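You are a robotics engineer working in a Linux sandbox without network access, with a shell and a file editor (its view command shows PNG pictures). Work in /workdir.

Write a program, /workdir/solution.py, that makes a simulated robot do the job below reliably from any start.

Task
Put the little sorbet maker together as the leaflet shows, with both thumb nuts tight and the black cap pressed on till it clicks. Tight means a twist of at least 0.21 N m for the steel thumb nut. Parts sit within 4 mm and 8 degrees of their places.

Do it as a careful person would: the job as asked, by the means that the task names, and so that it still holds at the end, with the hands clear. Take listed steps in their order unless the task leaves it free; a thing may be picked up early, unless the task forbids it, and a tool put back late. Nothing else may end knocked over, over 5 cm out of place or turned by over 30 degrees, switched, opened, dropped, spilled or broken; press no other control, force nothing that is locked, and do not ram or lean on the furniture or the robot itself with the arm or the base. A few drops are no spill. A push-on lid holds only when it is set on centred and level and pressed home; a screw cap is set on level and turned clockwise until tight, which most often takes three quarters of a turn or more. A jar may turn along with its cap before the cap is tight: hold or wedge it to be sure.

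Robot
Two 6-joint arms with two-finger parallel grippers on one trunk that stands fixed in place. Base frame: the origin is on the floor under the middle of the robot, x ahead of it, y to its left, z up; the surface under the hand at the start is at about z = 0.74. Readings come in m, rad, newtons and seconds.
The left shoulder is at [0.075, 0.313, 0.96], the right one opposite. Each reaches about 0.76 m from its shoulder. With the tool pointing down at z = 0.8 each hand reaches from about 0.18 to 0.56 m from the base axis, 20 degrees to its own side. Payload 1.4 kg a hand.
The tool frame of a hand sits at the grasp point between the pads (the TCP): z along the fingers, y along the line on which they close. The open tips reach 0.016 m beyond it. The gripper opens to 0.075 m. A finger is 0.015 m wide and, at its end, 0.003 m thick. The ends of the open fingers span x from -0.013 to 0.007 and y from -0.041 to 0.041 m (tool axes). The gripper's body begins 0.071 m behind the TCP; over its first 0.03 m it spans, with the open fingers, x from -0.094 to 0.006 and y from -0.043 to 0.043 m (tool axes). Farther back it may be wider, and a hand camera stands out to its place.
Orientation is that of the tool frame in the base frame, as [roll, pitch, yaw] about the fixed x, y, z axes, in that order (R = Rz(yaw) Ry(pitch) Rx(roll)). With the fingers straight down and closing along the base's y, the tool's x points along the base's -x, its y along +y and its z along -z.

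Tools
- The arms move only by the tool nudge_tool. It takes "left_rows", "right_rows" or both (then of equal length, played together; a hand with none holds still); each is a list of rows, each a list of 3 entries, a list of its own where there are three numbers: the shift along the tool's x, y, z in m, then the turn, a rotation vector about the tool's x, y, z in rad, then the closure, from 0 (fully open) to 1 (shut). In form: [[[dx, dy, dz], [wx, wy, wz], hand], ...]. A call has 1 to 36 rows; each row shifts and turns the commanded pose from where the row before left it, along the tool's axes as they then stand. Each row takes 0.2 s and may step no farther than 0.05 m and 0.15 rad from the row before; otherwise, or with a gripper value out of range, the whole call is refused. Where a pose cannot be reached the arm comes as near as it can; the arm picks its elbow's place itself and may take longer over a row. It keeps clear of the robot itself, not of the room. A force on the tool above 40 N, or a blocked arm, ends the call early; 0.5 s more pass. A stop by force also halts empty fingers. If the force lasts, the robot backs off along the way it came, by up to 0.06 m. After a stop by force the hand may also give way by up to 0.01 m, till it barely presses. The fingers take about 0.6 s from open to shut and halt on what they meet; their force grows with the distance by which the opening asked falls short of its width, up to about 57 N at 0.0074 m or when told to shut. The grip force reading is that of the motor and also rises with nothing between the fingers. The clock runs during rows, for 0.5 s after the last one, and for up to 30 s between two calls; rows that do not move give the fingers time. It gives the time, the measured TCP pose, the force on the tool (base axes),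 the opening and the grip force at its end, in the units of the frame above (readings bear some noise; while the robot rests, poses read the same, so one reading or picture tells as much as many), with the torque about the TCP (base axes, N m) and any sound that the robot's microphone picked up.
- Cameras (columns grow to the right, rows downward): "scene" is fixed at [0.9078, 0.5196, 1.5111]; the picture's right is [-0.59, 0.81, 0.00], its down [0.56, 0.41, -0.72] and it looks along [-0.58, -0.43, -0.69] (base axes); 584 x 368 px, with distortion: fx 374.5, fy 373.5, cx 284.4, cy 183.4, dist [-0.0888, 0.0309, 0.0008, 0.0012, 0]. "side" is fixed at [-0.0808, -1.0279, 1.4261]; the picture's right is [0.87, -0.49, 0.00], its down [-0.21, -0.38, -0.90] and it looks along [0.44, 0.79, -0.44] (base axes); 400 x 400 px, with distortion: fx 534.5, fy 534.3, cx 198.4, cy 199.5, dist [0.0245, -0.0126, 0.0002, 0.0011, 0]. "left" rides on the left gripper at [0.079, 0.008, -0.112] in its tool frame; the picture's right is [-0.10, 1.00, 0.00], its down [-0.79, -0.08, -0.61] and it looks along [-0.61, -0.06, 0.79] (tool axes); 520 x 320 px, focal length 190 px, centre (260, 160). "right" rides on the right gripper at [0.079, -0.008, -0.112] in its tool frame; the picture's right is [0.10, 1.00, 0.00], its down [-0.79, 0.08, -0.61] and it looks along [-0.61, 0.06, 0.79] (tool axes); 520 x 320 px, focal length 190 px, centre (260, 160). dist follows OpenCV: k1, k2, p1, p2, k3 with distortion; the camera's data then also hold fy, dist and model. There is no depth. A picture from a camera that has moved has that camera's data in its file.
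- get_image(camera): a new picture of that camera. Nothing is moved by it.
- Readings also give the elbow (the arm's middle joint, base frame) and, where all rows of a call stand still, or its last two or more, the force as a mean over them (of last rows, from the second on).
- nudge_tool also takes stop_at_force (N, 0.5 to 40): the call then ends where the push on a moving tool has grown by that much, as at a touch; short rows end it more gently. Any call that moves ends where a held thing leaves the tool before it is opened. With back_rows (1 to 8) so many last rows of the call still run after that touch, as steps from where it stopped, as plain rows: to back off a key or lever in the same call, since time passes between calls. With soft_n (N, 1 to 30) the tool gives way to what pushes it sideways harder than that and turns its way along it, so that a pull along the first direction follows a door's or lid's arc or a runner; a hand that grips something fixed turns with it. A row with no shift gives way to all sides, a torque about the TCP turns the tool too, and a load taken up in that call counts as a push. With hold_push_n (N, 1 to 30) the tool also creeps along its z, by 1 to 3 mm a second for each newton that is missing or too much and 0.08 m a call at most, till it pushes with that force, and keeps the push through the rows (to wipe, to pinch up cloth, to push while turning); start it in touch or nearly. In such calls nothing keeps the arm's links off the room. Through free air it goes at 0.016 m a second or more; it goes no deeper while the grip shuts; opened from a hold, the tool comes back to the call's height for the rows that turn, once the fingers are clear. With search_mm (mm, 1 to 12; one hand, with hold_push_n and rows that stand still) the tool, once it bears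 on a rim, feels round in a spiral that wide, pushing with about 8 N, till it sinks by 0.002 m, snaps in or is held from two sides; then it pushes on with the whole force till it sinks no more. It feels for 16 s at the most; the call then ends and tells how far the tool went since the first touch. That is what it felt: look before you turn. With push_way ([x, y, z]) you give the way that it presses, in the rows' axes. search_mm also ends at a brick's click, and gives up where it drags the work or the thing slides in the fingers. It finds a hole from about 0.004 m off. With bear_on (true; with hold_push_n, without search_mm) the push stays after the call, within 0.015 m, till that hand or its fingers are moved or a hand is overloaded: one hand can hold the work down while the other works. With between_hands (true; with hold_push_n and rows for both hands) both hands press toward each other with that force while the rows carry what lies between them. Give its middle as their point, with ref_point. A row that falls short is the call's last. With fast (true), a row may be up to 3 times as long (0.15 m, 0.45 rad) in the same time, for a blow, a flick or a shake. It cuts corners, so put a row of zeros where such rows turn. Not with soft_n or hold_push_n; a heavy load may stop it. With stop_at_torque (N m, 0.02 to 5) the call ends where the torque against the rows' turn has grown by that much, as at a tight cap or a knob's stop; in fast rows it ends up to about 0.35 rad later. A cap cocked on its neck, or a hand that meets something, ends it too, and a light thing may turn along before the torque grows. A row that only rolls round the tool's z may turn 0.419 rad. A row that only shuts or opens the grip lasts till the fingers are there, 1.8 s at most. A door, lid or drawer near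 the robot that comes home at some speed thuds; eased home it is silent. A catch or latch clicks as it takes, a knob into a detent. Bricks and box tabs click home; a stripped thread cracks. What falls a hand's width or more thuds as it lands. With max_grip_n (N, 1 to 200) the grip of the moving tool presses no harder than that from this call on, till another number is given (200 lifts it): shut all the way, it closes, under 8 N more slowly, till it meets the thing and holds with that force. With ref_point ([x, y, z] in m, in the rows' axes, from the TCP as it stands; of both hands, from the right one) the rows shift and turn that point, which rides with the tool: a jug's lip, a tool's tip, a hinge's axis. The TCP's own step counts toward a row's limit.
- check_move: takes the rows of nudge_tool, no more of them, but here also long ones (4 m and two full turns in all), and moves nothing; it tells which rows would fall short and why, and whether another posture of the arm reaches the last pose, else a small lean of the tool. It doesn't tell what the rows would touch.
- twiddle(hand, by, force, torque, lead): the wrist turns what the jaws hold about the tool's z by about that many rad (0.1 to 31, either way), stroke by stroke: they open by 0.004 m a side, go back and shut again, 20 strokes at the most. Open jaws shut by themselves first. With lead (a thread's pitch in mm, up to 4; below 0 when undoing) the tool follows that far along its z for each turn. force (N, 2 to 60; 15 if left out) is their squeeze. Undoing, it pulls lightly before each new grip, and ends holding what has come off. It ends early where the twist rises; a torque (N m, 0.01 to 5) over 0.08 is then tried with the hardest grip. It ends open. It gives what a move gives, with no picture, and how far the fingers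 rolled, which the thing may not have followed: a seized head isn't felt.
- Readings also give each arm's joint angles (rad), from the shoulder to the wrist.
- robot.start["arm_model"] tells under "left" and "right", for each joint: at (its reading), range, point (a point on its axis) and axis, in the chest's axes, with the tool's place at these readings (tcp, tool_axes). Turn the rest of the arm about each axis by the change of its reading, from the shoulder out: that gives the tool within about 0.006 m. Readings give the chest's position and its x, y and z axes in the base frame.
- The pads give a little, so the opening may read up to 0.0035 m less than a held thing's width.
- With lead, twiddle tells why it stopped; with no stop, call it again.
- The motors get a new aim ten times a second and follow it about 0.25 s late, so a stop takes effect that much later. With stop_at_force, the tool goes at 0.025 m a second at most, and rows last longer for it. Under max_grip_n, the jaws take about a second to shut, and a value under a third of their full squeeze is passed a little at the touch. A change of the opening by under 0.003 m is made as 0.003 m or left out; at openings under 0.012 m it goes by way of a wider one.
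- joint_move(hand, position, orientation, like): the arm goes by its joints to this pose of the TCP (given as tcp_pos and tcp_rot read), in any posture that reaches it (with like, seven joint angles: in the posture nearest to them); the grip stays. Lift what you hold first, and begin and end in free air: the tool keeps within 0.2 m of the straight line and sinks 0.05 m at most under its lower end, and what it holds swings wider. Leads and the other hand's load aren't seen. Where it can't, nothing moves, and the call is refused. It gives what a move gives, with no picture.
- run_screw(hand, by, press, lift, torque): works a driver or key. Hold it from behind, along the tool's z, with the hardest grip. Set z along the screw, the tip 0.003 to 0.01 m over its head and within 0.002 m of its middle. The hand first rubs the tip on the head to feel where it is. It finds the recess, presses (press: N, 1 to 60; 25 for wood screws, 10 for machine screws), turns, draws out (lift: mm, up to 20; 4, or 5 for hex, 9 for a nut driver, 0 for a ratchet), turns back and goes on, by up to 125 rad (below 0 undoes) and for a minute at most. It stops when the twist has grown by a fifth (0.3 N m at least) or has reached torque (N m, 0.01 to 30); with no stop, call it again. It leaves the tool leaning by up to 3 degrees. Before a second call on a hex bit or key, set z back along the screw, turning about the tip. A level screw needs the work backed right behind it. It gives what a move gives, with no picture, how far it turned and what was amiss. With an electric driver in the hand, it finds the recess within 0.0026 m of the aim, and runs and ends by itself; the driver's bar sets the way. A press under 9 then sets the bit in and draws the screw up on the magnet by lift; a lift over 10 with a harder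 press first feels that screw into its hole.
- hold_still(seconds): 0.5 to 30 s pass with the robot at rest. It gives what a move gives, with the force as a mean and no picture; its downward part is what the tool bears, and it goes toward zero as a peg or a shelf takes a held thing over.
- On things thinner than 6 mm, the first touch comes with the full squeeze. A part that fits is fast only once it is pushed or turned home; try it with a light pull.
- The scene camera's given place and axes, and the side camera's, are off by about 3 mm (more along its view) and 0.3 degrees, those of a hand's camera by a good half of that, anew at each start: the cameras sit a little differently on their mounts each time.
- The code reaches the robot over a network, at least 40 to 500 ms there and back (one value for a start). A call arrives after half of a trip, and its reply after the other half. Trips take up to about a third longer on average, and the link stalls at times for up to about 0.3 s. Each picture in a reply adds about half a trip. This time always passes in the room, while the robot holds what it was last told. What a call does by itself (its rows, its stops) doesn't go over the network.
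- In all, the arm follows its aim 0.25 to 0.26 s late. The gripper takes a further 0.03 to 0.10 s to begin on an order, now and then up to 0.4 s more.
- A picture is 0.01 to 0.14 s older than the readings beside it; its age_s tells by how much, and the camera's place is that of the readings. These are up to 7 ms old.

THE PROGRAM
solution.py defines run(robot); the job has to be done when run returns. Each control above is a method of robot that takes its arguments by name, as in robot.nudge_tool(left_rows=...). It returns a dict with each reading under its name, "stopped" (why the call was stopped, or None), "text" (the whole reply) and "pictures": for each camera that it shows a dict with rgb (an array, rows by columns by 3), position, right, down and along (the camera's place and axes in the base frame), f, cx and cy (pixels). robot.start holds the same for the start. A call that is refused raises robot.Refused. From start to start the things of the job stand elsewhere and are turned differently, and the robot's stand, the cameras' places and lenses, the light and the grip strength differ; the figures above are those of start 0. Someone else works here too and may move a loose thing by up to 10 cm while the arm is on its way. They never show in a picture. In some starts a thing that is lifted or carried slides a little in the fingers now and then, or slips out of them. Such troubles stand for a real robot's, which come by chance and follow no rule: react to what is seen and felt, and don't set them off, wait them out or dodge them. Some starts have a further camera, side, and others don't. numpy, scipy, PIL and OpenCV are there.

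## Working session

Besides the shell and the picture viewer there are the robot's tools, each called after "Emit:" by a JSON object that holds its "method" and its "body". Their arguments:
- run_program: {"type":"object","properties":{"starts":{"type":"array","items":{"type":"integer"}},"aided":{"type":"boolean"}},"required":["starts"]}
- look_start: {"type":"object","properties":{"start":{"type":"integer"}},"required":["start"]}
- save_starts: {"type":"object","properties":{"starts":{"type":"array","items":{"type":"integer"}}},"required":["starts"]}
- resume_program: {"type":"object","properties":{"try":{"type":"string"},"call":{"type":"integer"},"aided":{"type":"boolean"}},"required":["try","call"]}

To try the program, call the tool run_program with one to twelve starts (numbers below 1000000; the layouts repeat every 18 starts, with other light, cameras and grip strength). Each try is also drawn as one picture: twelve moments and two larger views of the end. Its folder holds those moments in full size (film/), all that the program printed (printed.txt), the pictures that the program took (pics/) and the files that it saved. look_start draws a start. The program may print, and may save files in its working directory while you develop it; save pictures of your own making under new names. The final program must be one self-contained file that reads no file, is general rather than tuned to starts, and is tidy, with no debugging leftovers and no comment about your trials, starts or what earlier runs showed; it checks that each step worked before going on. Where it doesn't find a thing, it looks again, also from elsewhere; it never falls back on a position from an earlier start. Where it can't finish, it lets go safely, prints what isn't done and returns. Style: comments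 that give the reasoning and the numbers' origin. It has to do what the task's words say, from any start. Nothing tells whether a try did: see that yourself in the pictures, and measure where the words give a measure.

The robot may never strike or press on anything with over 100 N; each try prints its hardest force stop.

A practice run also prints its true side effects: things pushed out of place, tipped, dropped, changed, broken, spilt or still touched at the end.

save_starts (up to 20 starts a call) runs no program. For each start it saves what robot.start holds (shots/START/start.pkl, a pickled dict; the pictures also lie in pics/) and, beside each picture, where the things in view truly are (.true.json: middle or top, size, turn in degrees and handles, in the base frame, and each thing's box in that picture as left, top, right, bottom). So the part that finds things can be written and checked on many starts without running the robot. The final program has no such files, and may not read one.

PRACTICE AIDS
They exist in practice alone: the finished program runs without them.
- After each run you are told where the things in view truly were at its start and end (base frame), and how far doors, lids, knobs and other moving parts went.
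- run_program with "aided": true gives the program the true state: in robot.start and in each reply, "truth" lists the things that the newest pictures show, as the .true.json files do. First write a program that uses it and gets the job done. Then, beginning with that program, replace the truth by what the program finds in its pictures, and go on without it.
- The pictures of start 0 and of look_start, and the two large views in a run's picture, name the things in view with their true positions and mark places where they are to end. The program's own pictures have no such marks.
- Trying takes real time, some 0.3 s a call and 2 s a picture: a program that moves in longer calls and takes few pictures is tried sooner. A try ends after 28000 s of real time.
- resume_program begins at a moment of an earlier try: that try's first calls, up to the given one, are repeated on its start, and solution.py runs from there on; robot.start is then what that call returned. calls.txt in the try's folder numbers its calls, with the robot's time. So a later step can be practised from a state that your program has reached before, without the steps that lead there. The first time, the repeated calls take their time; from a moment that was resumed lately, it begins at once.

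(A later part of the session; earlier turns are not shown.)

View /workdir/tmp/a.png

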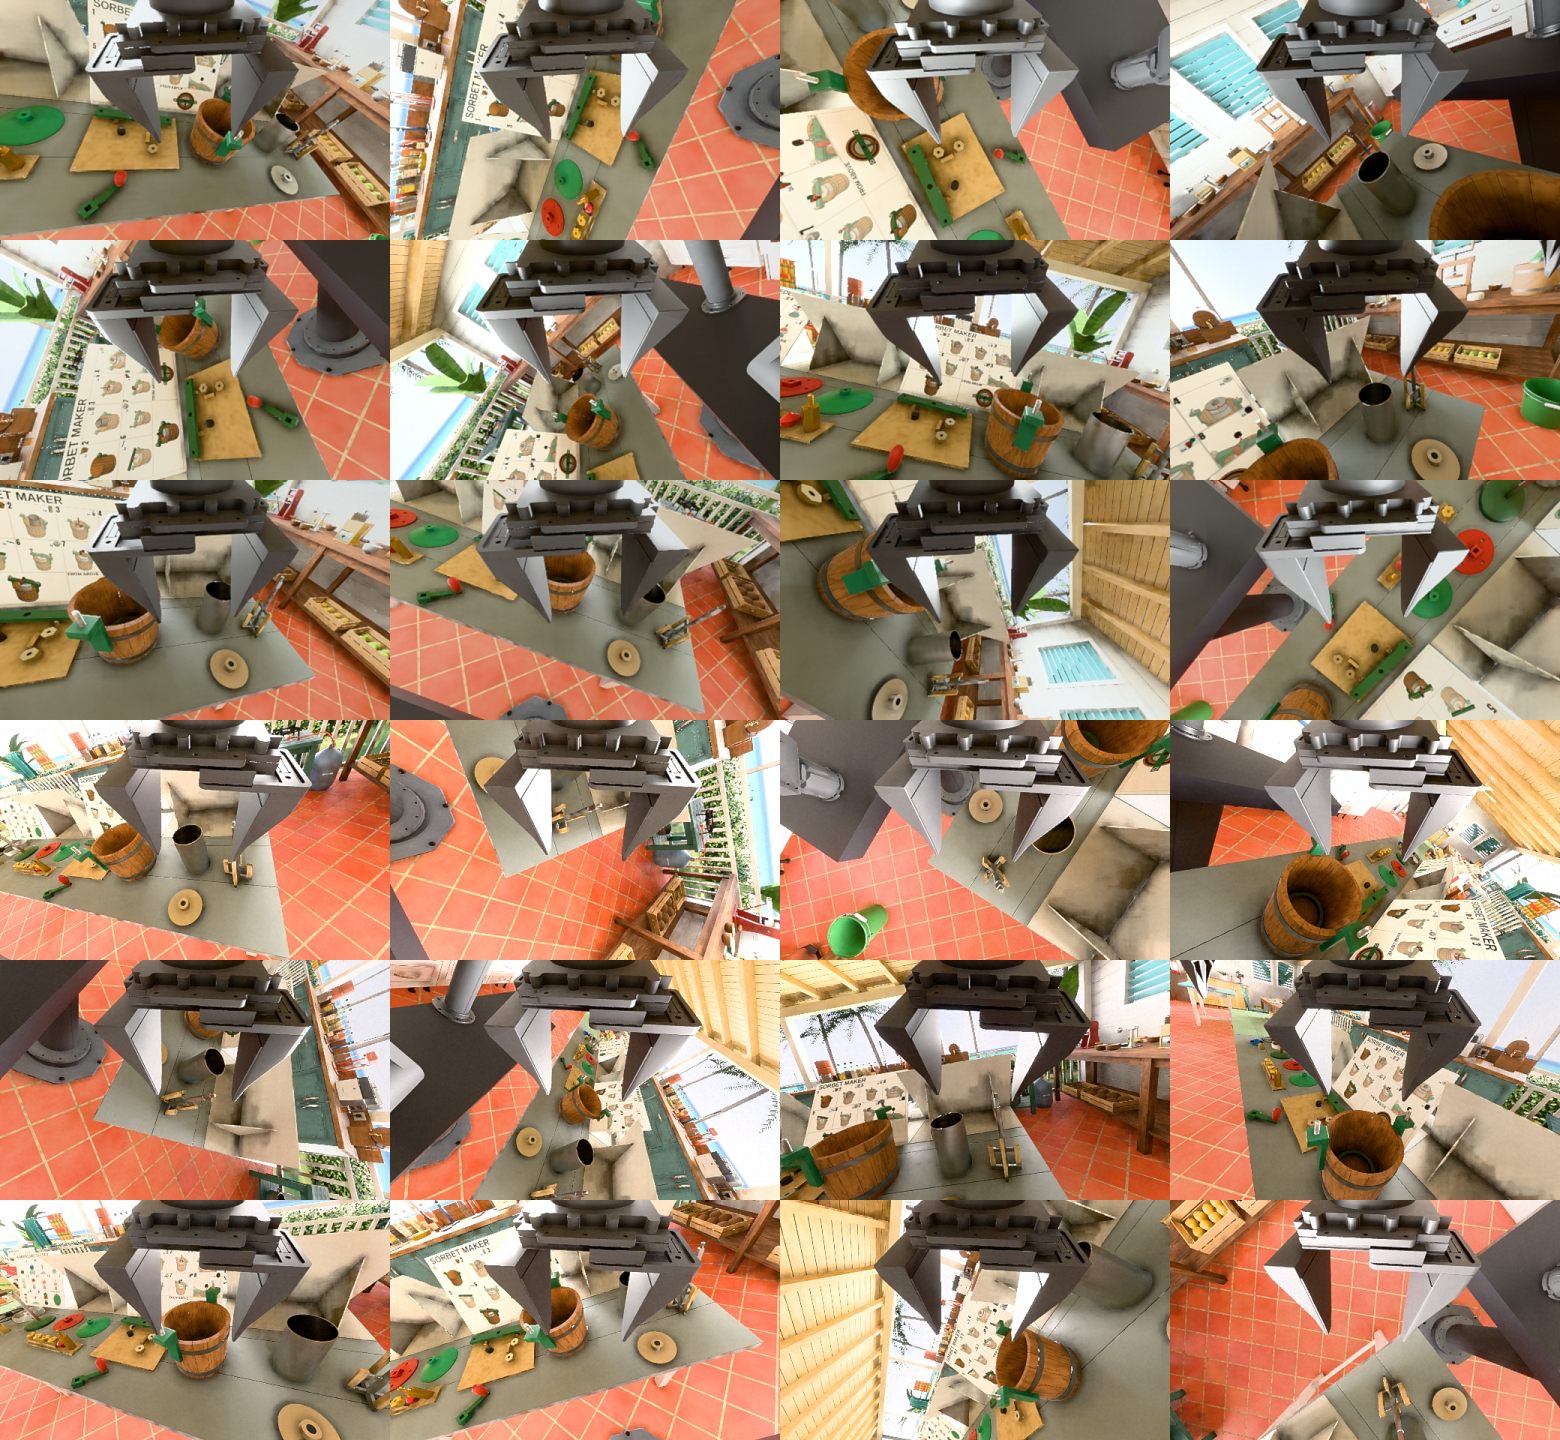

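Emit:
{"method": "run_program", "body": {"starts": [1,3,4,5,6,7,8,9], "aided": true}}

```text
start 1: the program ran to its end; ended at 139 s after 52 calls; force stops 0; side effects: none; picture: runs/012_start1/film.png
truly, at the start (base frame, m): little sorbet pail middle [0.484, -0.027, 0.838], turned -6.0 degrees; little cream can middle [0.568, -0.229, 0.807], turned -98.0 degrees; little dasher middle [0.448, -0.298, 0.838], turned -99.0 degrees; can lid middle [0.436, -0.186, 0.753], turned -89.0 degrees; iron bridge middle [0.565, 0.277, 0.766], turned -90.0 degrees; little crank middle [0.374, 0.142, 0.769], turned -40.0 degrees; steel thumb nut middle [0.353, 0.234, 0.749], turned 141.0 degrees; steel thumb nut middle [0.473, 0.279, 0.757], turned -106.0 degrees; shaft cap middle [0.476, 0.205, 0.758], turned -140.0 degrees; brass column middle [0.418, 0.495, 0.79], turned -90.0 degrees
truly, at the end (base frame, m): little sorbet pail middle [0.484, -0.027, 0.838], turned -6.0 degrees; little cream can middle [0.568, -0.229, 0.807], turned -98.0 degrees; little dasher middle [0.448, -0.298, 0.838], turned -99.0 degrees; can lid middle [0.436, -0.186, 0.753], turned -89.0 degrees; iron bridge middle [0.565, 0.277, 0.766], turned -90.0 degrees; little crank middle [0.374, 0.142, 0.769], turned -40.0 degrees; steel thumb nut middle [0.353, 0.234, 0.749], turned 141.0 degrees; steel thumb nut middle [0.473, 0.279, 0.757], turned -106.0 degrees; shaft cap middle [0.476, 0.205, 0.758], turned -140.0 degrees; brass column middle [0.418, 0.495, 0.79], turned -90.0 degrees; feeder flower middle [0.418, 0.58, 0.763], turned -90.0 degrees; roof knob middle [0.418, 0.54, 0.763], turned -90.0 degrees; feeder flower middle [0.418, 0.625, 0.763], turned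 -90.0 degrees; feeder flower middle [0.418, 0.67, 0.763], turned -90.0 degrees; feeder flower middle [0.418, 0.715, 0.763], turned -90.0 degrees; feeder roof middle [0.538, 0.533, 0.757], turned -90.0 degrees
[array([ 0.0003, -0.0034,  0.0038, -0.0068,  0.0003, -0.0005]), array([ 0.0013, -0.0015, -0.0027,  0.0034,  0.0012, -0.0014])] 138.7
3786

start 3: the program ran to its end; ended at 133 s after 52 calls; force stops 0; side effects: none; picture: runs/012_start3/film.png
truly, at the start (base frame, m): little sorbet pail middle [0.415, -0.084, 0.838], turned -92.0 degrees; little cream can middle [0.296, -0.386, 0.807], turned -157.0 degrees; little dasher middle [0.415, -0.418, 0.838], turned -10.0 degrees; can lid middle [0.258, -0.204, 0.753], turned -15.0 degrees; iron bridge middle [0.46, 0.173, 0.766], turned -86.0 degrees; little crank middle [0.241, 0.053, 0.752], turned 131.0 degrees; steel thumb nut middle [0.332, 0.349, 0.749], turned 42.0 degrees; steel thumb nut middle [0.369, 0.189, 0.757], turned -90.0 degrees; shaft cap middle [0.275, 0.002, 0.75], turned -12.0 degrees; brass column middle [0.318, 0.395, 0.79], turned -90.0 degrees; sorbet maker leaflet middle [0.629, 0.117, 0.873], turned -90.0 degrees; roof knob middle [0.318, 0.44, 0.763], turned -90.0 degrees
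truly, at the end (base frame, m): little sorbet pail middle [0.415, -0.084, 0.838], turned -92.0 degrees; little cream can middle [0.296, -0.386, 0.807], turned -157.0 degrees; little dasher middle [0.415, -0.418, 0.838], turned -10.0 degrees; can lid middle [0.258, -0.204, 0.753], turned -15.0 degrees; iron bridge middle [0.46, 0.173, 0.766], turned -86.0 degrees; little crank middle [0.241, 0.053, 0.752], turned 131.0 degrees; steel thumb nut middle [0.332, 0.349, 0.749], turned 42.0 degrees; steel thumb nut middle [0.369, 0.189, 0.757], turned -90.0 degrees; shaft cap middle [0.275, 0.002, 0.75], turned -12.0 degrees; feeder flower middle [0.318, 0.525, 0.763], turned -90.0 degrees; feeder flower middle [0.318, 0.57, 0.763], turned -90.0 degrees; feeder flower middle [0.318, 0.48, 0.763], turned -90.0 degrees; feeder flower middle [0.318, 0.615, 0.763], turned -90.0 degrees; brass column middle [0.318, 0.395, 0.79], turned -90.0 degrees; roof knob middle [0.318, 0.44, 0.763], turned -90.0 degrees; feeder roof middle [0.438, 0.433, 0.757], turned -90.0 degrees
[array([ 0.0004, -0.004 ,  0.0027, -0.0031,  0.0005,  0.0007]), array([ 0.0013, -0.0026,  0.0032, -0.0037,  0.0005, -0.0011])] 132.5
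3786

start 4: the program ran to its end; ended at 121 s after 52 calls; force stops 0; side effects: none; picture: runs/012_start4/film.png
truly, at the start (base frame, m): little sorbet pail middle [0.398, 0.059, 0.838], turned 106.0 degrees; little cream can middle [0.498, -0.169, 0.807], turned 70.0 degrees; little dasher middle [0.526, -0.321, 0.838], turned 83.0 degrees; can lid middle [0.371, -0.192, 0.753], turned 97.0 degrees; iron bridge middle [0.548, 0.273, 0.766], turned -90.0 degrees; little crank middle [0.469, 0.314, 0.777], turned 63.0 degrees; steel thumb nut middle [0.587, -0.007, 0.749], turned 71.0 degrees; steel thumb nut middle [0.599, 0.069, 0.749], turned -145.0 degrees; shaft cap middle [0.368, 0.218, 0.75], turned 6.0 degrees; brass column middle [0.418, 0.495, 0.79], turned -90.0 degrees
truly, at the end (base frame, m): little sorbet pail middle [0.398, 0.059, 0.838], turned 106.0 degrees; little cream can middle [0.498, -0.169, 0.807], turned 70.0 degrees; little dasher middle [0.526, -0.321, 0.838], turned 83.0 degrees; can lid middle [0.371, -0.192, 0.753], turned 97.0 degrees; iron bridge middle [0.548, 0.273, 0.766], turned -90.0 degrees; little crank middle [0.469, 0.314, 0.777], turned 63.0 degrees; steel thumb nut middle [0.587, -0.007, 0.749], turned 71.0 degrees; steel thumb nut middle [0.599, 0.069, 0.749], turned -145.0 degrees; shaft cap middle [0.368, 0.218, 0.75], turned 6.0 degrees; brass column middle [0.418, 0.495, 0.79], turned -90.0 degrees; feeder flower middle [0.418, 0.58, 0.763], turned -90.0 degrees; roof knob middle [0.418, 0.54, 0.763], turned -90.0 degrees; feeder roof middle [0.538, 0.533, 0.757], turned -90.0 degrees
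[array([-0.0027,  0.0023, -0.0053, -0.    , -0.001 ,  0.0011]), array([ 0.001 ,  0.0022, -0.0043,  0.0005,  0.0015,  0.0006])] 121.3
3786

start 5: the program ran to its end; ended at 126 s after 52 calls; force stops 0; side effects: none; picture: runs/012_start5/film.png
truly, at the start (base frame, m): little sorbet pail middle [0.398, -0.053, 0.838], turned -87.0 degrees; little cream can middle [0.426, -0.233, 0.807], turned -91.0 degrees; little dasher middle [0.405, -0.379, 0.838], turned 13.0 degrees; can lid middle [0.281, -0.301, 0.753], turned -33.0 degrees; iron bridge middle [0.476, 0.227, 0.766], turned -90.0 degrees; little crank middle [0.281, 0.355, 0.769], turned 47.0 degrees; steel thumb nut middle [0.362, 0.172, 0.757], turned 132.0 degrees; steel thumb nut middle [0.262, 0.049, 0.749], turned -44.0 degrees; shaft cap middle [0.355, 0.29, 0.758], turned -61.0 degrees; sorbet maker leaflet middle [0.629, 0.167, 0.873], turned -90.0 degrees; brass column middle [0.318, 0.445, 0.79], turned -90.0 degrees; roof knob middle [0.318, 0.49, 0.763], turned -90.0 degrees
truly, at the end (base frame, m): little sorbet pail middle [0.398, -0.053, 0.838], turned -87.0 degrees; little cream can middle [0.426, -0.233, 0.807], turned -91.0 degrees; little dasher middle [0.405, -0.379, 0.838], turned 13.0 degrees; can lid middle [0.281, -0.301, 0.753], turned -33.0 degrees; iron bridge middle [0.476, 0.227, 0.766], turned -90.0 degrees; little crank middle [0.281, 0.355, 0.769], turned 47.0 degrees; steel thumb nut middle [0.362, 0.172, 0.757], turned 132.0 degrees; steel thumb nut middle [0.262, 0.049, 0.749], turned -44.0 degrees; shaft cap middle [0.355, 0.29, 0.758], turned -61.0 degrees; feeder flower middle [0.318, 0.53, 0.763], turned -90.0 degrees; feeder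 flower middle [0.318, 0.575, 0.763], turned -90.0 degrees; brass column middle [0.318, 0.445, 0.79], turned -90.0 degrees; feeder flower middle [0.318, 0.62, 0.763], turned -90.0 degrees; roof knob middle [0.318, 0.49, 0.763], turned -90.0 degrees; feeder roof middle [0.438, 0.483, 0.757], turned -90.0 degrees; feeder cover middle [0.445, 0.65, 0.75], turned -90.0 degrees
[array([-0.0034,  0.0012, -0.004 , -0.0029,  0.0013, -0.001 ]), array([ 0.0036,  0.0006, -0.0009, -0.0024, -0.0008,  0.0009])] 126.0
3786

start 6: the program ran to its end; ended at 135 s after 52 calls; force stops 0; side effects: none; picture: runs/012_start6/film.png
truly, at the start (base frame, m): little sorbet pail middle [0.447, -0.12, 0.838], turned -16.0 degrees; little cream can middle [0.545, -0.328, 0.807], turned -53.0 degrees; little dasher middle [0.43, -0.463, 0.838], turned 150.0 degrees; can lid middle [0.387, -0.302, 0.753], turned -83.0 degrees; iron bridge middle [0.565, 0.131, 0.766], turned -90.0 degrees; little crank middle [0.468, 0.295, 0.752], turned -29.0 degrees; steel thumb nut middle [0.373, 0.029, 0.749], turned 114.0 degrees; steel thumb nut middle [0.348, 0.277, 0.749], turned -62.0 degrees; shaft cap middle [0.368, 0.084, 0.75], turned -62.0 degrees; brass column middle [0.418, 0.345, 0.79], turned -90.0 degrees
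truly, at the end (base frame, m): little sorbet pail middle [0.447, -0.12, 0.838], turned -16.0 degrees; little cream can middle [0.545, -0.328, 0.807], turned -53.0 degrees; little dasher middle [0.43, -0.463, 0.838], turned 150.0 degrees; can lid middle [0.387, -0.302, 0.753], turned -83.0 degrees; iron bridge middle [0.565, 0.131, 0.766], turned -90.0 degrees; little crank middle [0.468, 0.295, 0.752], turned -29.0 degrees; steel thumb nut middle [0.373, 0.029, 0.749], turned 114.0 degrees; steel thumb nut middle [0.348, 0.277, 0.749], turned -62.0 degrees; shaft cap middle [0.368, 0.084, 0.75], turned -62.0 degrees; feeder flower middle [0.418, 0.52, 0.763], turned -90.0 degrees; feeder flower middle [0.418, 0.565, 0.763], turned -90.0 degrees; feeder flower middle [0.418, 0.475, 0.763], turned -90.0 degrees; feeder flower middle [0.418, 0.43, 0.763], turned -90.0 degrees; roof knob middle [0.418, 0.39, 0.763], turned -90.0 degrees; brass column middle [0.418, 0.345, 0.79], turned -90.0 degrees; feeder cover middle [0.545, 0.55, 0.75], turned -90.0 degrees
[array([ 0.0005,  0.0012,  0.0036, -0.0082, -0.0041,  0.0018]), array([ 0.0054,  0.0044, -0.0051, -0.0013, -0.0033,  0.0049])] 135.2
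3786

start 7: the program ran to its end; ended at 125 s after 52 calls; force stops 0; side effects: none; picture: runs/012_start7/film.png
truly, at the start (base frame, m): little sorbet pail middle [0.461, 0.059, 0.838], turned -93.0 degrees; little cream can middle [0.501, -0.175, 0.807], turned -82.0 degrees; little dasher middle [0.348, -0.221, 0.838], turned 116.0 degrees; can lid middle [0.283, 0.036, 0.753], turned -25.0 degrees; iron bridge middle [0.515, 0.327, 0.766], turned -90.0 degrees; little crank middle [0.295, 0.231, 0.769], turned -92.0 degrees; steel thumb nut middle [0.466, 0.337, 0.757], turned 135.0 degrees; steel thumb nut middle [0.313, 0.408, 0.749], turned -43.0 degrees; shaft cap middle [0.299, 0.136, 0.75], turned 161.0 degrees; brass column middle [0.368, 0.545, 0.79], turned -90.0 degrees; roof knob middle [0.368, 0.59, 0.763], turned -90.0 degrees; sorbet maker leaflet middle [0.679, 0.267, 0.873], turned -90.0 degrees; feeder flower middle [0.368, 0.63, 0.763], turned -90.0 degrees
truly, at the end (base frame, m): little sorbet pail middle [0.461, 0.059, 0.838], turned -93.0 degrees; little cream can middle [0.501, -0.175, 0.807], turned -82.0 degrees; little dasher middle [0.348, -0.221, 0.838], turned 116.0 degrees; can lid middle [0.283, 0.036, 0.753], turned -25.0 degrees; iron bridge middle [0.515, 0.327, 0.766], turned -90.0 degrees; little crank middle [0.295, 0.231, 0.769], turned -92.0 degrees; steel thumb nut middle [0.466, 0.337, 0.757], turned 135.0 degrees; steel thumb nut middle [0.313, 0.408, 0.749], turned -43.0 degrees; shaft cap middle [0.299, 0.136, 0.75], turned 161.0 degrees; brass column middle [0.368, 0.545, 0.79], turned -90.0 degrees; roof knob middle [0.368, 0.59, 0.763], turned -90.0 degrees; feeder flower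 middle [0.368, 0.63, 0.763], turned -90.0 degrees; feeder flower middle [0.368, 0.675, 0.763], turned -90.0 degrees; feeder flower middle [0.368, 0.72, 0.763], turned -90.0 degrees; feeder flower middle [0.368, 0.765, 0.763], turned -90.0 degrees; feeder roof middle [0.488, 0.583, 0.757], turned -90.0 degrees
[array([-0.0006,  0.0022, -0.0025, -0.0007, -0.0007,  0.0007]), array([ 0.0049, -0.0005,  0.0027, -0.0054, -0.0034,  0.0021])] 124.5
3786

start 8: the program ran to its end; ended at 126 s after 52 calls; force stops 0; side effects: none; picture: runs/012_start8/film.png
truly, at the start (base frame, m): little sorbet pail middle [0.353, 0.059, 0.838], turned -34.0 degrees; little cream can middle [0.483, -0.187, 0.807], turned -112.0 degrees; little dasher middle [0.446, -0.314, 0.838], turned 95.0 degrees; can lid middle [0.341, -0.195, 0.753], turned -2.0 degrees; iron bridge middle [0.492, 0.329, 0.765], turned -102.0 degrees; little crank middle [0.36, 0.444, 0.774], turned 179.0 degrees; steel thumb nut middle [0.293, 0.285, 0.749], turned -138.0 degrees; steel thumb nut middle [0.371, 0.497, 0.749], turned -137.0 degrees; shaft cap middle [0.393, 0.253, 0.758], turned 100.0 degrees; brass column middle [0.368, 0.545, 0.79], turned -90.0 degrees; sorbet maker leaflet middle [0.679, 0.267, 0.873], turned -90.0 degrees
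truly, at the end (base frame, m): little sorbet pail middle [0.353, 0.059, 0.838], turned -34.0 degrees; little cream can middle [0.483, -0.187, 0.807], turned -112.0 degrees; little dasher middle [0.446, -0.314, 0.838], turned 95.0 degrees; can lid middle [0.341, -0.195, 0.753], turned -2.0 degrees; iron bridge middle [0.492, 0.329, 0.765], turned -102.0 degrees; little crank middle [0.36, 0.444, 0.774], turned 179.0 degrees; steel thumb nut middle [0.293, 0.285, 0.749], turned -138.0 degrees; steel thumb nut middle [0.371, 0.497, 0.749], turned -137.0 degrees; shaft cap middle [0.393, 0.253, 0.758], turned 100.0 degrees; brass column middle [0.368, 0.545, 0.79], turned -90.0 degrees; roof knob middle [0.368, 0.59, 0.763], turned -90.0 degrees; feeder flower middle [0.368, 0.63, 0.763], turned -90.0 degrees; feeder flower middle [0.368, 0.675, 0.763], turned -90.0 degrees; feeder flower middle [0.368, 0.72, 0.763], turned -90.0 degrees; feeder flower middle [0.368, 0.765, 0.763], turned -90.0 degrees; feeder roof middle [0.488, 0.583, 0.757], turned -90.0 degrees
[array([-0.0049,  0.0016, -0.0046, -0.0015,  0.0032, -0.0043]), array([ 0.0012, -0.0002,  0.0008, -0.0047,  0.0001, -0.0011])] 125.5
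3786

start 9: the program ran to its end; ended at 124 s after 52 calls; force stops 0; side effects: none; picture: runs/012_start9/film.png
truly, at the start (base frame, m): little sorbet pail middle [0.322, -0.036, 0.838], turned 160.0 degrees; little cream can middle [0.446, -0.223, 0.807], turned -105.0 degrees; little dasher middle [0.339, -0.375, 0.838], turned -116.0 degrees; can lid middle [0.308, -0.221, 0.753], turned -98.0 degrees; iron bridge middle [0.465, 0.227, 0.766], turned -90.0 degrees; little crank middle [0.383, 0.176, 0.777], turned -27.0 degrees; steel thumb nut middle [0.387, 0.384, 0.749], turned 82.0 degrees; steel thumb nut middle [0.272, 0.243, 0.749], turned -100.0 degrees; shaft cap middle [0.499, 0.027, 0.75], turned -119.0 degrees; brass column middle [0.318, 0.445, 0.79], turned -90.0 degrees; sorbet maker leaflet middle [0.629, 0.167, 0.873], turned -90.0 degrees; roof knob middle [0.318, 0.49, 0.763], turned -90.0 degrees; feeder flower middle [0.318, 0.53, 0.763], turned -90.0 degrees; feeder roof middle [0.438, 0.483, 0.757], turned -90.0 degrees
truly, at the end (base frame, m): little sorbet pail middle [0.322, -0.036, 0.838], turned 160.0 degrees; little cream can middle [0.446, -0.223, 0.807], turned -105.0 degrees; little dasher middle [0.339, -0.375, 0.838], turned -116.0 degrees; can lid middle [0.308, -0.221, 0.753], turned -98.0 degrees; iron bridge middle [0.465, 0.227, 0.766], turned -90.0 degrees; little crank middle [0.383, 0.176, 0.777], turned -27.0 degrees; steel thumb nut middle [0.387, 0.384, 0.749], turned 82.0 degrees; steel thumb nut middle [0.272, 0.243, 0.749], turned -100.0 degrees; shaft cap middle [0.499, 0.027, 0.75], turned -119.0 degrees; feeder flower middle [0.318, 0.53, 0.763], turned -90.0 degrees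; brass column middle [0.318, 0.445, 0.79], turned -90.0 degrees; feeder flower middle [0.318, 0.575, 0.763], turned -90.0 degrees; roof knob middle [0.318, 0.49, 0.763], turned -90.0 degrees; feeder flower middle [0.318, 0.62, 0.763], turned -90.0 degrees; feeder flower middle [0.318, 0.665, 0.763], turned -90.0 degrees; feeder roof middle [0.438, 0.483, 0.757], turned -90.0 degrees
[array([-0.0019, -0.0031,  0.0026, -0.0029,  0.0018, -0.0021]), array([ 0.0012,  0.001 , -0.0013, -0.0033,  0.0027, -0.0012])] 123.7
3786
```

Emit:
{"method": "run_program", "body": {"starts": [10,11,12,13,14,15,16,17], "aided": true}}

```text
start 10: the program ran to its end; ended at 119 s after 52 calls; force stops 0; side effects: none; picture: runs/013_start10/film.png
truly, at the start (base frame, m): little sorbet pail middle [0.406, -0.141, 0.838], turned -98.0 degrees; little cream can middle [0.249, -0.221, 0.807], turned -175.0 degrees; little dasher middle [0.36, -0.49, 0.838], turned 68.0 degrees; can lid middle [0.403, -0.357, 0.753], turned 67.0 degrees; iron bridge middle [0.465, 0.127, 0.766], turned -90.0 degrees; little crank middle [0.4, 0.061, 0.781], turned 93.0 degrees; steel thumb nut middle [0.412, 0.144, 0.757], turned 93.0 degrees; steel thumb nut middle [0.238, -0.051, 0.749], turned -117.0 degrees; shaft cap middle [0.281, 0.276, 0.75], turned 28.0 degrees; feeder flower middle [0.318, 0.43, 0.763], turned -90.0 degrees; feeder flower middle [0.318, 0.475, 0.763], turned -90.0 degrees; brass column middle [0.318, 0.345, 0.79], turned -90.0 degrees; feeder flower middle [0.318, 0.52, 0.763], turned -90.0 degrees; roof knob middle [0.318, 0.39, 0.763], turned -90.0 degrees; feeder flower middle [0.318, 0.565, 0.763], turned -90.0 degrees; feeder roof middle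 [0.438, 0.383, 0.757], turned -90.0 degrees
truly, at the end (base frame, m): little sorbet pail middle [0.406, -0.141, 0.838], turned -98.0 degrees; little cream can middle [0.249, -0.221, 0.807], turned -175.0 degrees; little dasher middle [0.36, -0.49, 0.838], turned 68.0 degrees; can lid middle [0.403, -0.357, 0.753], turned 67.0 degrees; iron bridge middle [0.465, 0.127, 0.766], turned -90.0 degrees; little crank middle [0.4, 0.061, 0.781], turned 93.0 degrees; steel thumb nut middle [0.412, 0.144, 0.757], turned 93.0 degrees; steel thumb nut middle [0.238, -0.051, 0.749], turned -117.0 degrees; shaft cap middle [0.281, 0.276, 0.75], turned 28.0 degrees; feeder flower middle [0.318, 0.52, 0.763], turned -90.0 degrees; feeder flower middle [0.318, 0.565, 0.763], turned -90.0 degrees; feeder flower middle [0.318, 0.475, 0.763], turned -90.0 degrees; feeder flower middle [0.318, 0.43, 0.763], turned -90.0 degrees; roof knob middle [0.318, 0.39, 0.763], turned -90.0 degrees; brass column middle [0.318, 0.345, 0.79], turned -90.0 degrees; feeder cover middle [0.445, 0.55, 0.75], turned -90.0 degrees
[array([-0.0001, -0.0002, -0.0021, -0.0028, -0.0003, -0.0013]), array([ 0.0022,  0.0011, -0.0019, -0.0041,  0.0003,  0.0025])] 119.2
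3786

start 11: the program ran to its end; ended at 128 s after 53 calls; force stops 0; side effects: none; picture: runs/013_start11/film.png
truly, at the start (base frame, m): little sorbet pail middle [0.468, 0.008, 0.838], turned 154.0 degrees; little cream can middle [0.523, -0.202, 0.807], turned -71.0 degrees; little dasher middle [0.521, -0.333, 0.838], turned -56.0 degrees; can lid middle [0.372, -0.27, 0.753], turned 55.0 degrees; iron bridge middle [0.555, 0.272, 0.766], turned -85.0 degrees; little crank middle [0.397, 0.306, 0.774], turned 120.0 degrees; steel thumb nut middle [0.346, 0.445, 0.749], turned -51.0 degrees; steel thumb nut middle [0.446, 0.205, 0.757], turned 173.0 degrees; shaft cap middle [0.348, 0.215, 0.75], turned 157.0 degrees; jalousie leaflet middle [0.731, -0.207, 0.873], turned 90.0 degrees; brass column middle [0.418, 0.495, 0.79], turned -90.0 degrees
truly, at the end (base frame, m): little sorbet pail middle [0.468, 0.008, 0.838], turned 154.0 degrees; little cream can middle [0.523, -0.202, 0.807], turned -71.0 degrees; little dasher middle [0.521, -0.333, 0.838], turned -56.0 degrees; can lid middle [0.372, -0.27, 0.753], turned 55.0 degrees; iron bridge middle [0.555, 0.272, 0.766], turned -85.0 degrees; little crank middle [0.397, 0.306, 0.774], turned 120.0 degrees; steel thumb nut middle [0.346, 0.445, 0.749], turned -51.0 degrees; steel thumb nut middle [0.446, 0.205, 0.757], turned 173.0 degrees; shaft cap middle [0.348, 0.215, 0.75], turned 157.0 degrees; brass column middle [0.418, 0.495, 0.79], turned -90.0 degrees; feeder flower middle [0.418, 0.58, 0.763], turned -90.0 degrees; roof knob middle [0.418, 0.54, 0.763], turned -90.0 degrees; feeder flower middle [0.418, 0.625, 0.763], turned -90.0 degrees; feeder flower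 middle [0.418, 0.67, 0.763], turned -90.0 degrees; feeder flower middle [0.418, 0.715, 0.763], turned -90.0 degrees; feeder roof middle [0.538, 0.533, 0.757], turned -90.0 degrees
[array([-0.0042, -0.0012,  0.0018, -0.0041,  0.0026, -0.0006]), array([ 0.0027, -0.0038,  0.0056, -0.0042, -0.0021, -0.0007])] 127.6
3786

start 12: the program ran to its end; ended at 148 s after 52 calls; force stops 0; side effects: none; picture: runs/013_start12/film.png
truly, at the start (base frame, m): little sorbet pail middle [0.479, 0.015, 0.838], turned -10.0 degrees; little cream can middle [0.542, -0.178, 0.807], turned -107.0 degrees; little dasher middle [0.538, -0.321, 0.838], turned 91.0 degrees; can lid middle [0.405, -0.173, 0.753], turned -108.0 degrees; iron bridge middle [0.565, 0.277, 0.766], turned -90.0 degrees; little crank middle [0.505, 0.251, 0.781], turned -118.0 degrees; steel thumb nut middle [0.5, 0.395, 0.757], turned -15.0 degrees; steel thumb nut middle [0.432, 0.241, 0.757], turned 55.0 degrees; shaft cap middle [0.354, 0.288, 0.75], turned 70.0 degrees; brass column middle [0.418, 0.495, 0.79], turned -90.0 degrees; roof knob middle [0.418, 0.54, 0.763], turned -90.0 degrees; feeder flower middle [0.418, 0.58, 0.763], turned -90.0 degrees; sorbet maker leaflet middle [0.729, 0.217, 0.873], turned -90.0 degrees
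truly, at the end (base frame, m): little sorbet pail middle [0.479, 0.015, 0.838], turned -10.0 degrees; little cream can middle [0.542, -0.178, 0.807], turned -107.0 degrees; little dasher middle [0.538, -0.321, 0.838], turned 91.0 degrees; can lid middle [0.405, -0.173, 0.753], turned -108.0 degrees; iron bridge middle [0.565, 0.277, 0.766], turned -90.0 degrees; little crank middle [0.505, 0.251, 0.781], turned -118.0 degrees; steel thumb nut middle [0.5, 0.395, 0.757], turned -15.0 degrees; steel thumb nut middle [0.432, 0.241, 0.757], turned 55.0 degrees; shaft cap middle [0.354, 0.288, 0.75], turned 70.0 degrees; brass column middle [0.418, 0.495, 0.79], turned -90.0 degrees; feeder flower middle [0.418, 0.58, 0.763], turned -90.0 degrees; roof knob middle [0.418, 0.54, 0.763], turned -90.0 degrees; feeder flower middle [0.418, 0.625, 0.763], turned -90.0 degrees; feeder flower middle [0.418, 0.67, 0.763], turned -90.0 degrees; feeder flower middle [0.418, 0.715, 0.763], turned -90.0 degrees; feeder roof middle [0.538, 0.533, 0.757], turned -90.0 degrees
[array([-0.0019, -0.0015,  0.002 , -0.0038, -0.0011,  0.0014]), array([ 0.0045,  0.003 , -0.0049,  0.0014, -0.0024,  0.0004])] 147.3
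3786

start 13: the program ran to its end; ended at 118 s after 52 calls; force stops 0; side effects: none; picture: runs/013_start13/film.png
truly, at the start (base frame, m): little sorbet pail middle [0.511, -0.005, 0.838], turned -87.0 degrees; little cream can middle [0.545, -0.215, 0.807], turned -103.0 degrees; little dasher middle [0.416, -0.313, 0.838], turned 106.0 degrees; can lid middle [0.357, -0.107, 0.753], turned -170.0 degrees; iron bridge middle [0.565, 0.277, 0.766], turned -90.0 degrees; little crank middle [0.484, 0.287, 0.777], turned -64.0 degrees; steel thumb nut middle [0.381, 0.193, 0.753], turned -77.0 degrees; steel thumb nut middle [0.372, 0.04, 0.749], turned 113.0 degrees; shaft cap middle [0.496, 0.191, 0.758], turned 148.0 degrees; brass column middle [0.418, 0.495, 0.79], turned -90.0 degrees; roof knob middle [0.418, 0.54, 0.763], turned -90.0 degrees; feeder flower middle [0.418, 0.58, 0.763], turned -90.0 degrees; sorbet maker leaflet middle [0.729, 0.217, 0.873], turned -90.0 degrees
truly, at the end (base frame, m): little sorbet pail middle [0.511, -0.005, 0.838], turned -87.0 degrees; little cream can middle [0.545, -0.215, 0.807], turned -103.0 degrees; little dasher middle [0.416, -0.313, 0.838], turned 106.0 degrees; can lid middle [0.357, -0.107, 0.753], turned -170.0 degrees; iron bridge middle [0.565, 0.277, 0.766], turned -90.0 degrees; little crank middle [0.484, 0.287, 0.777], turned -64.0 degrees; steel thumb nut middle [0.381, 0.193, 0.753], turned -77.0 degrees; steel thumb nut middle [0.372, 0.04, 0.749], turned 113.0 degrees; shaft cap middle [0.496, 0.191, 0.758], turned 148.0 degrees; brass column middle [0.418, 0.495, 0.79], turned -90.0 degrees; feeder flower middle [0.418, 0.58, 0.763], turned -90.0 degrees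; roof knob middle [0.418, 0.54, 0.763], turned -90.0 degrees; feeder roof middle [0.538, 0.533, 0.757], turned -90.0 degrees
[array([-0.0021, -0.0024,  0.0005, -0.0039,  0.0006, -0.0023]), array([ 0.003 , -0.0032,  0.0021, -0.0041, -0.0006,  0.0013])] 118.1
3786

start 14: the program ran to its end; ended at 122 s after 52 calls; force stops 0; side effects: none; picture: runs/013_start14/film.png
truly, at the start (base frame, m): little sorbet pail middle [0.421, 0.014, 0.838], turned -91.0 degrees; little cream can middle [0.406, -0.219, 0.807], turned -101.0 degrees; little dasher middle [0.308, -0.325, 0.838], turned 173.0 degrees; can lid middle [0.244, -0.103, 0.753], turned 38.0 degrees; iron bridge middle [0.419, 0.268, 0.762], turned -79.0 degrees; little crank middle [0.287, 0.406, 0.769], turned -116.0 degrees; steel thumb nut middle [0.37, 0.423, 0.749], turned -148.0 degrees; steel thumb nut middle [0.261, 0.048, 0.749], turned -13.0 degrees; shaft cap middle [0.269, 0.239, 0.75], turned -131.0 degrees; brass column middle [0.318, 0.495, 0.79], turned -90.0 degrees; sorbet maker leaflet middle [0.629, 0.217, 0.873], turned -90.0 degrees; roof knob middle [0.318, 0.54, 0.763], turned -90.0 degrees; feeder roof middle [0.438, 0.533, 0.757], turned -90.0 degrees; feeder flower middle [0.318, 0.58, 0.763], turned -90.0 degrees; feeder flower middle [0.318, 0.625, 0.763], turned -90.0 degrees
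truly, at the end (base frame, m): little sorbet pail middle [0.421, 0.014, 0.838], turned -91.0 degrees; little cream can middle [0.406, -0.219, 0.807], turned -101.0 degrees; little dasher middle [0.308, -0.325, 0.838], turned 173.0 degrees; can lid middle [0.244, -0.103, 0.753], turned 38.0 degrees; iron bridge middle [0.419, 0.268, 0.762], turned -79.0 degrees; little crank middle [0.287, 0.406, 0.769], turned -116.0 degrees; steel thumb nut middle [0.37, 0.423, 0.749], turned -148.0 degrees; steel thumb nut middle [0.261, 0.048, 0.749], turned -13.0 degrees; shaft cap middle [0.269, 0.239, 0.75], turned -131.0 degrees; brass column middle [0.318, 0.495, 0.79], turned -90.0 degrees; feeder flower middle [0.318, 0.58, 0.763], turned -90.0 degrees; roof knob middle [0.318, 0.54, 0.763], turned -90.0 degrees; feeder flower middle [0.318, 0.625, 0.763], turned -90.0 degrees; feeder flower middle [0.318, 0.67, 0.763], turned -90.0 degrees; feeder flower middle [0.318, 0.715, 0.763], turned -90.0 degrees; feeder roof middle [0.438, 0.533, 0.757], turned -90.0 degrees
[array([-0.0009, -0.0027, -0.0009,  0.0005, -0.0006,  0.0008]), array([ 0.0017, -0.0039,  0.0042, -0.0033,  0.001 , -0.0006])] 122.0
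3786

start 15: the program ran to its end; ended at 126 s after 52 calls; force stops 0; side effects: none; picture: runs/013_start15/film.png
truly, at the start (base frame, m): little sorbet pail middle [0.478, 0.012, 0.838], turned -102.0 degrees; little cream can middle [0.579, -0.185, 0.807], turned -85.0 degrees; little dasher middle [0.569, -0.322, 0.838], turned -31.0 degrees; can lid middle [0.436, -0.215, 0.753], turned 25.0 degrees; iron bridge middle [0.561, 0.273, 0.762], turned -82.0 degrees; little crank middle [0.385, 0.252, 0.769], turned -92.0 degrees; steel thumb nut middle [0.384, 0.172, 0.749], turned 11.0 degrees; steel thumb nut middle [0.627, -0.054, 0.749], turned 151.0 degrees; shaft cap middle [0.434, 0.248, 0.75], turned -77.0 degrees; brass column middle [0.468, 0.495, 0.79], turned -90.0 degrees
truly, at the end (base frame, m): little sorbet pail middle [0.478, 0.012, 0.838], turned -102.0 degrees; little cream can middle [0.579, -0.185, 0.807], turned -85.0 degrees; little dasher middle [0.569, -0.322, 0.838], turned -31.0 degrees; can lid middle [0.436, -0.215, 0.753], turned 25.0 degrees; iron bridge middle [0.561, 0.273, 0.762], turned -82.0 degrees; little crank middle [0.385, 0.252, 0.769], turned -92.0 degrees; steel thumb nut middle [0.384, 0.172, 0.749], turned 11.0 degrees; steel thumb nut middle [0.627, -0.054, 0.749], turned 151.0 degrees; shaft cap middle [0.434, 0.248, 0.75], turned -77.0 degrees; brass column middle [0.468, 0.495, 0.79], turned -90.0 degrees; feeder flower middle [0.468, 0.58, 0.763], turned -90.0 degrees; roof knob middle [0.468, 0.54, 0.763], turned -90.0 degrees; feeder flower middle [0.468, 0.625, 0.763], turned -90.0 degrees; feeder flower middle [0.468, 0.67, 0.763], turned -90.0 degrees; feeder flower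 middle [0.468, 0.715, 0.763], turned -90.0 degrees
[array([-0.0007, -0.0024, -0.0011,  0.0002,  0.0003,  0.0013]), array([ 0.0031, -0.0011, -0.0027, -0.0004,  0.0005, -0.0008])] 125.8
3786

start 16: the program ran to its end; ended at 123 s after 52 calls; force stops 0; side effects: none; picture: runs/013_start16/film.png
truly, at the start (base frame, m): little sorbet pail middle [0.418, -0.176, 0.838], turned -83.0 degrees; little cream can middle [0.407, -0.384, 0.807], turned 172.0 degrees; little dasher middle [0.273, -0.444, 0.838], turned 137.0 degrees; can lid middle [0.254, -0.159, 0.753], turned -170.0 degrees; iron bridge middle [0.474, 0.122, 0.766], turned -92.0 degrees; little crank middle [0.271, -0.026, 0.769], turned -48.0 degrees; steel thumb nut middle [0.354, 0.055, 0.757], turned -145.0 degrees; steel thumb nut middle [0.259, 0.134, 0.749], turned 142.0 degrees; shaft cap middle [0.294, 0.215, 0.754], turned -35.0 degrees; brass column middle [0.318, 0.345, 0.79], turned -90.0 degrees; sorbet maker leaflet middle [0.629, 0.067, 0.873], turned -90.0 degrees; jalousie leaflet middle [0.631, -0.357, 0.873], turned 90.0 degrees; roof knob middle [0.318, 0.39, 0.763], turned -90.0 degrees
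truly, at the end (base frame, m): little sorbet pail middle [0.418, -0.176, 0.838], turned -83.0 degrees; little cream can middle [0.407, -0.384, 0.807], turned 172.0 degrees; little dasher middle [0.273, -0.444, 0.838], turned 137.0 degrees; can lid middle [0.254, -0.159, 0.753], turned -170.0 degrees; iron bridge middle [0.474, 0.122, 0.766], turned -92.0 degrees; little crank middle [0.271, -0.026, 0.769], turned -48.0 degrees; steel thumb nut middle [0.354, 0.055, 0.757], turned -145.0 degrees; steel thumb nut middle [0.259, 0.134, 0.749], turned 142.0 degrees; shaft cap middle [0.294, 0.215, 0.754], turned -35.0 degrees; feeder flower middle [0.318, 0.52, 0.763], turned -90.0 degrees; feeder flower middle [0.318, 0.565, 0.763], turned -90.0 degrees; feeder flower middle [0.318, 0.475, 0.763], turned -90.0 degrees; feeder flower middle [0.318, 0.43, 0.763], turned -90.0 degrees; roof knob middle [0.318, 0.39, 0.763], turned -90.0 degrees; brass column middle [0.318, 0.345, 0.79], turned -90.0 degrees; feeder cover middle [0.445, 0.55, 0.75], turned -90.0 degrees
[array([-0.0004, -0.0017,  0.    , -0.0007, -0.0003,  0.0001]), array([ 0.0015,  0.0019,  0.0007, -0.0048,  0.0014, -0.0028])] 123.0
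3786

start 17: the program ran to its end; ended at 143 s after 52 calls; force stops 0; side effects: none; picture: runs/013_start17/film.png
truly, at the start (base frame, m): little sorbet pail middle [0.452, 0.017, 0.838], turned -94.0 degrees; little cream can middle [0.498, -0.209, 0.807], turned -9.0 degrees; little dasher middle [0.475, -0.329, 0.838], turned -157.0 degrees; can lid middle [0.346, -0.185, 0.753], turned 121.0 degrees; iron bridge middle [0.445, 0.29, 0.76], turned -124.0 degrees; little crank middle [0.306, -0.03, 0.769], turned -73.0 degrees; steel thumb nut middle [0.294, 0.316, 0.749], turned -6.0 degrees; steel thumb nut middle [0.287, 0.255, 0.749], turned -169.0 degrees; shaft cap middle [0.302, 0.121, 0.75], turned -174.0 degrees; brass column middle [0.368, 0.495, 0.79], turned -90.0 degrees; sorbet maker leaflet middle [0.679, 0.217, 0.873], turned -90.0 degrees
truly, at the end (base frame, m): little sorbet pail middle [0.452, 0.017, 0.838], turned -94.0 degrees; little cream can middle [0.498, -0.209, 0.807], turned -9.0 degrees; little dasher middle [0.475, -0.329, 0.838], turned -157.0 degrees; can lid middle [0.346, -0.185, 0.753], turned 121.0 degrees; iron bridge middle [0.445, 0.29, 0.76], turned -124.0 degrees; little crank middle [0.306, -0.03, 0.769], turned -73.0 degrees; steel thumb nut middle [0.294, 0.316, 0.749], turned -6.0 degrees; steel thumb nut middle [0.287, 0.255, 0.749], turned -169.0 degrees; shaft cap middle [0.302, 0.121, 0.75], turned -174.0 degrees; brass column middle [0.368, 0.495, 0.79], turned -90.0 degrees; feeder flower middle [0.368, 0.58, 0.763], turned -90.0 degrees; roof knob middle [0.368, 0.54, 0.763], turned -90.0 degrees; feeder flower middle [0.368, 0.625, 0.763], turned -90.0 degrees; feeder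 flower middle [0.368, 0.67, 0.763], turned -90.0 degrees; feeder flower middle [0.368, 0.715, 0.763], turned -90.0 degrees; feeder roof middle [0.488, 0.533, 0.757], turned -90.0 degrees
[array([-0.0021, -0.0005,  0.0024, -0.0027,  0.    ,  0.0005]), array([-0.0009, -0.0002, -0.0019, -0.0002,  0.0027, -0.0023])] 142.8
3786
```

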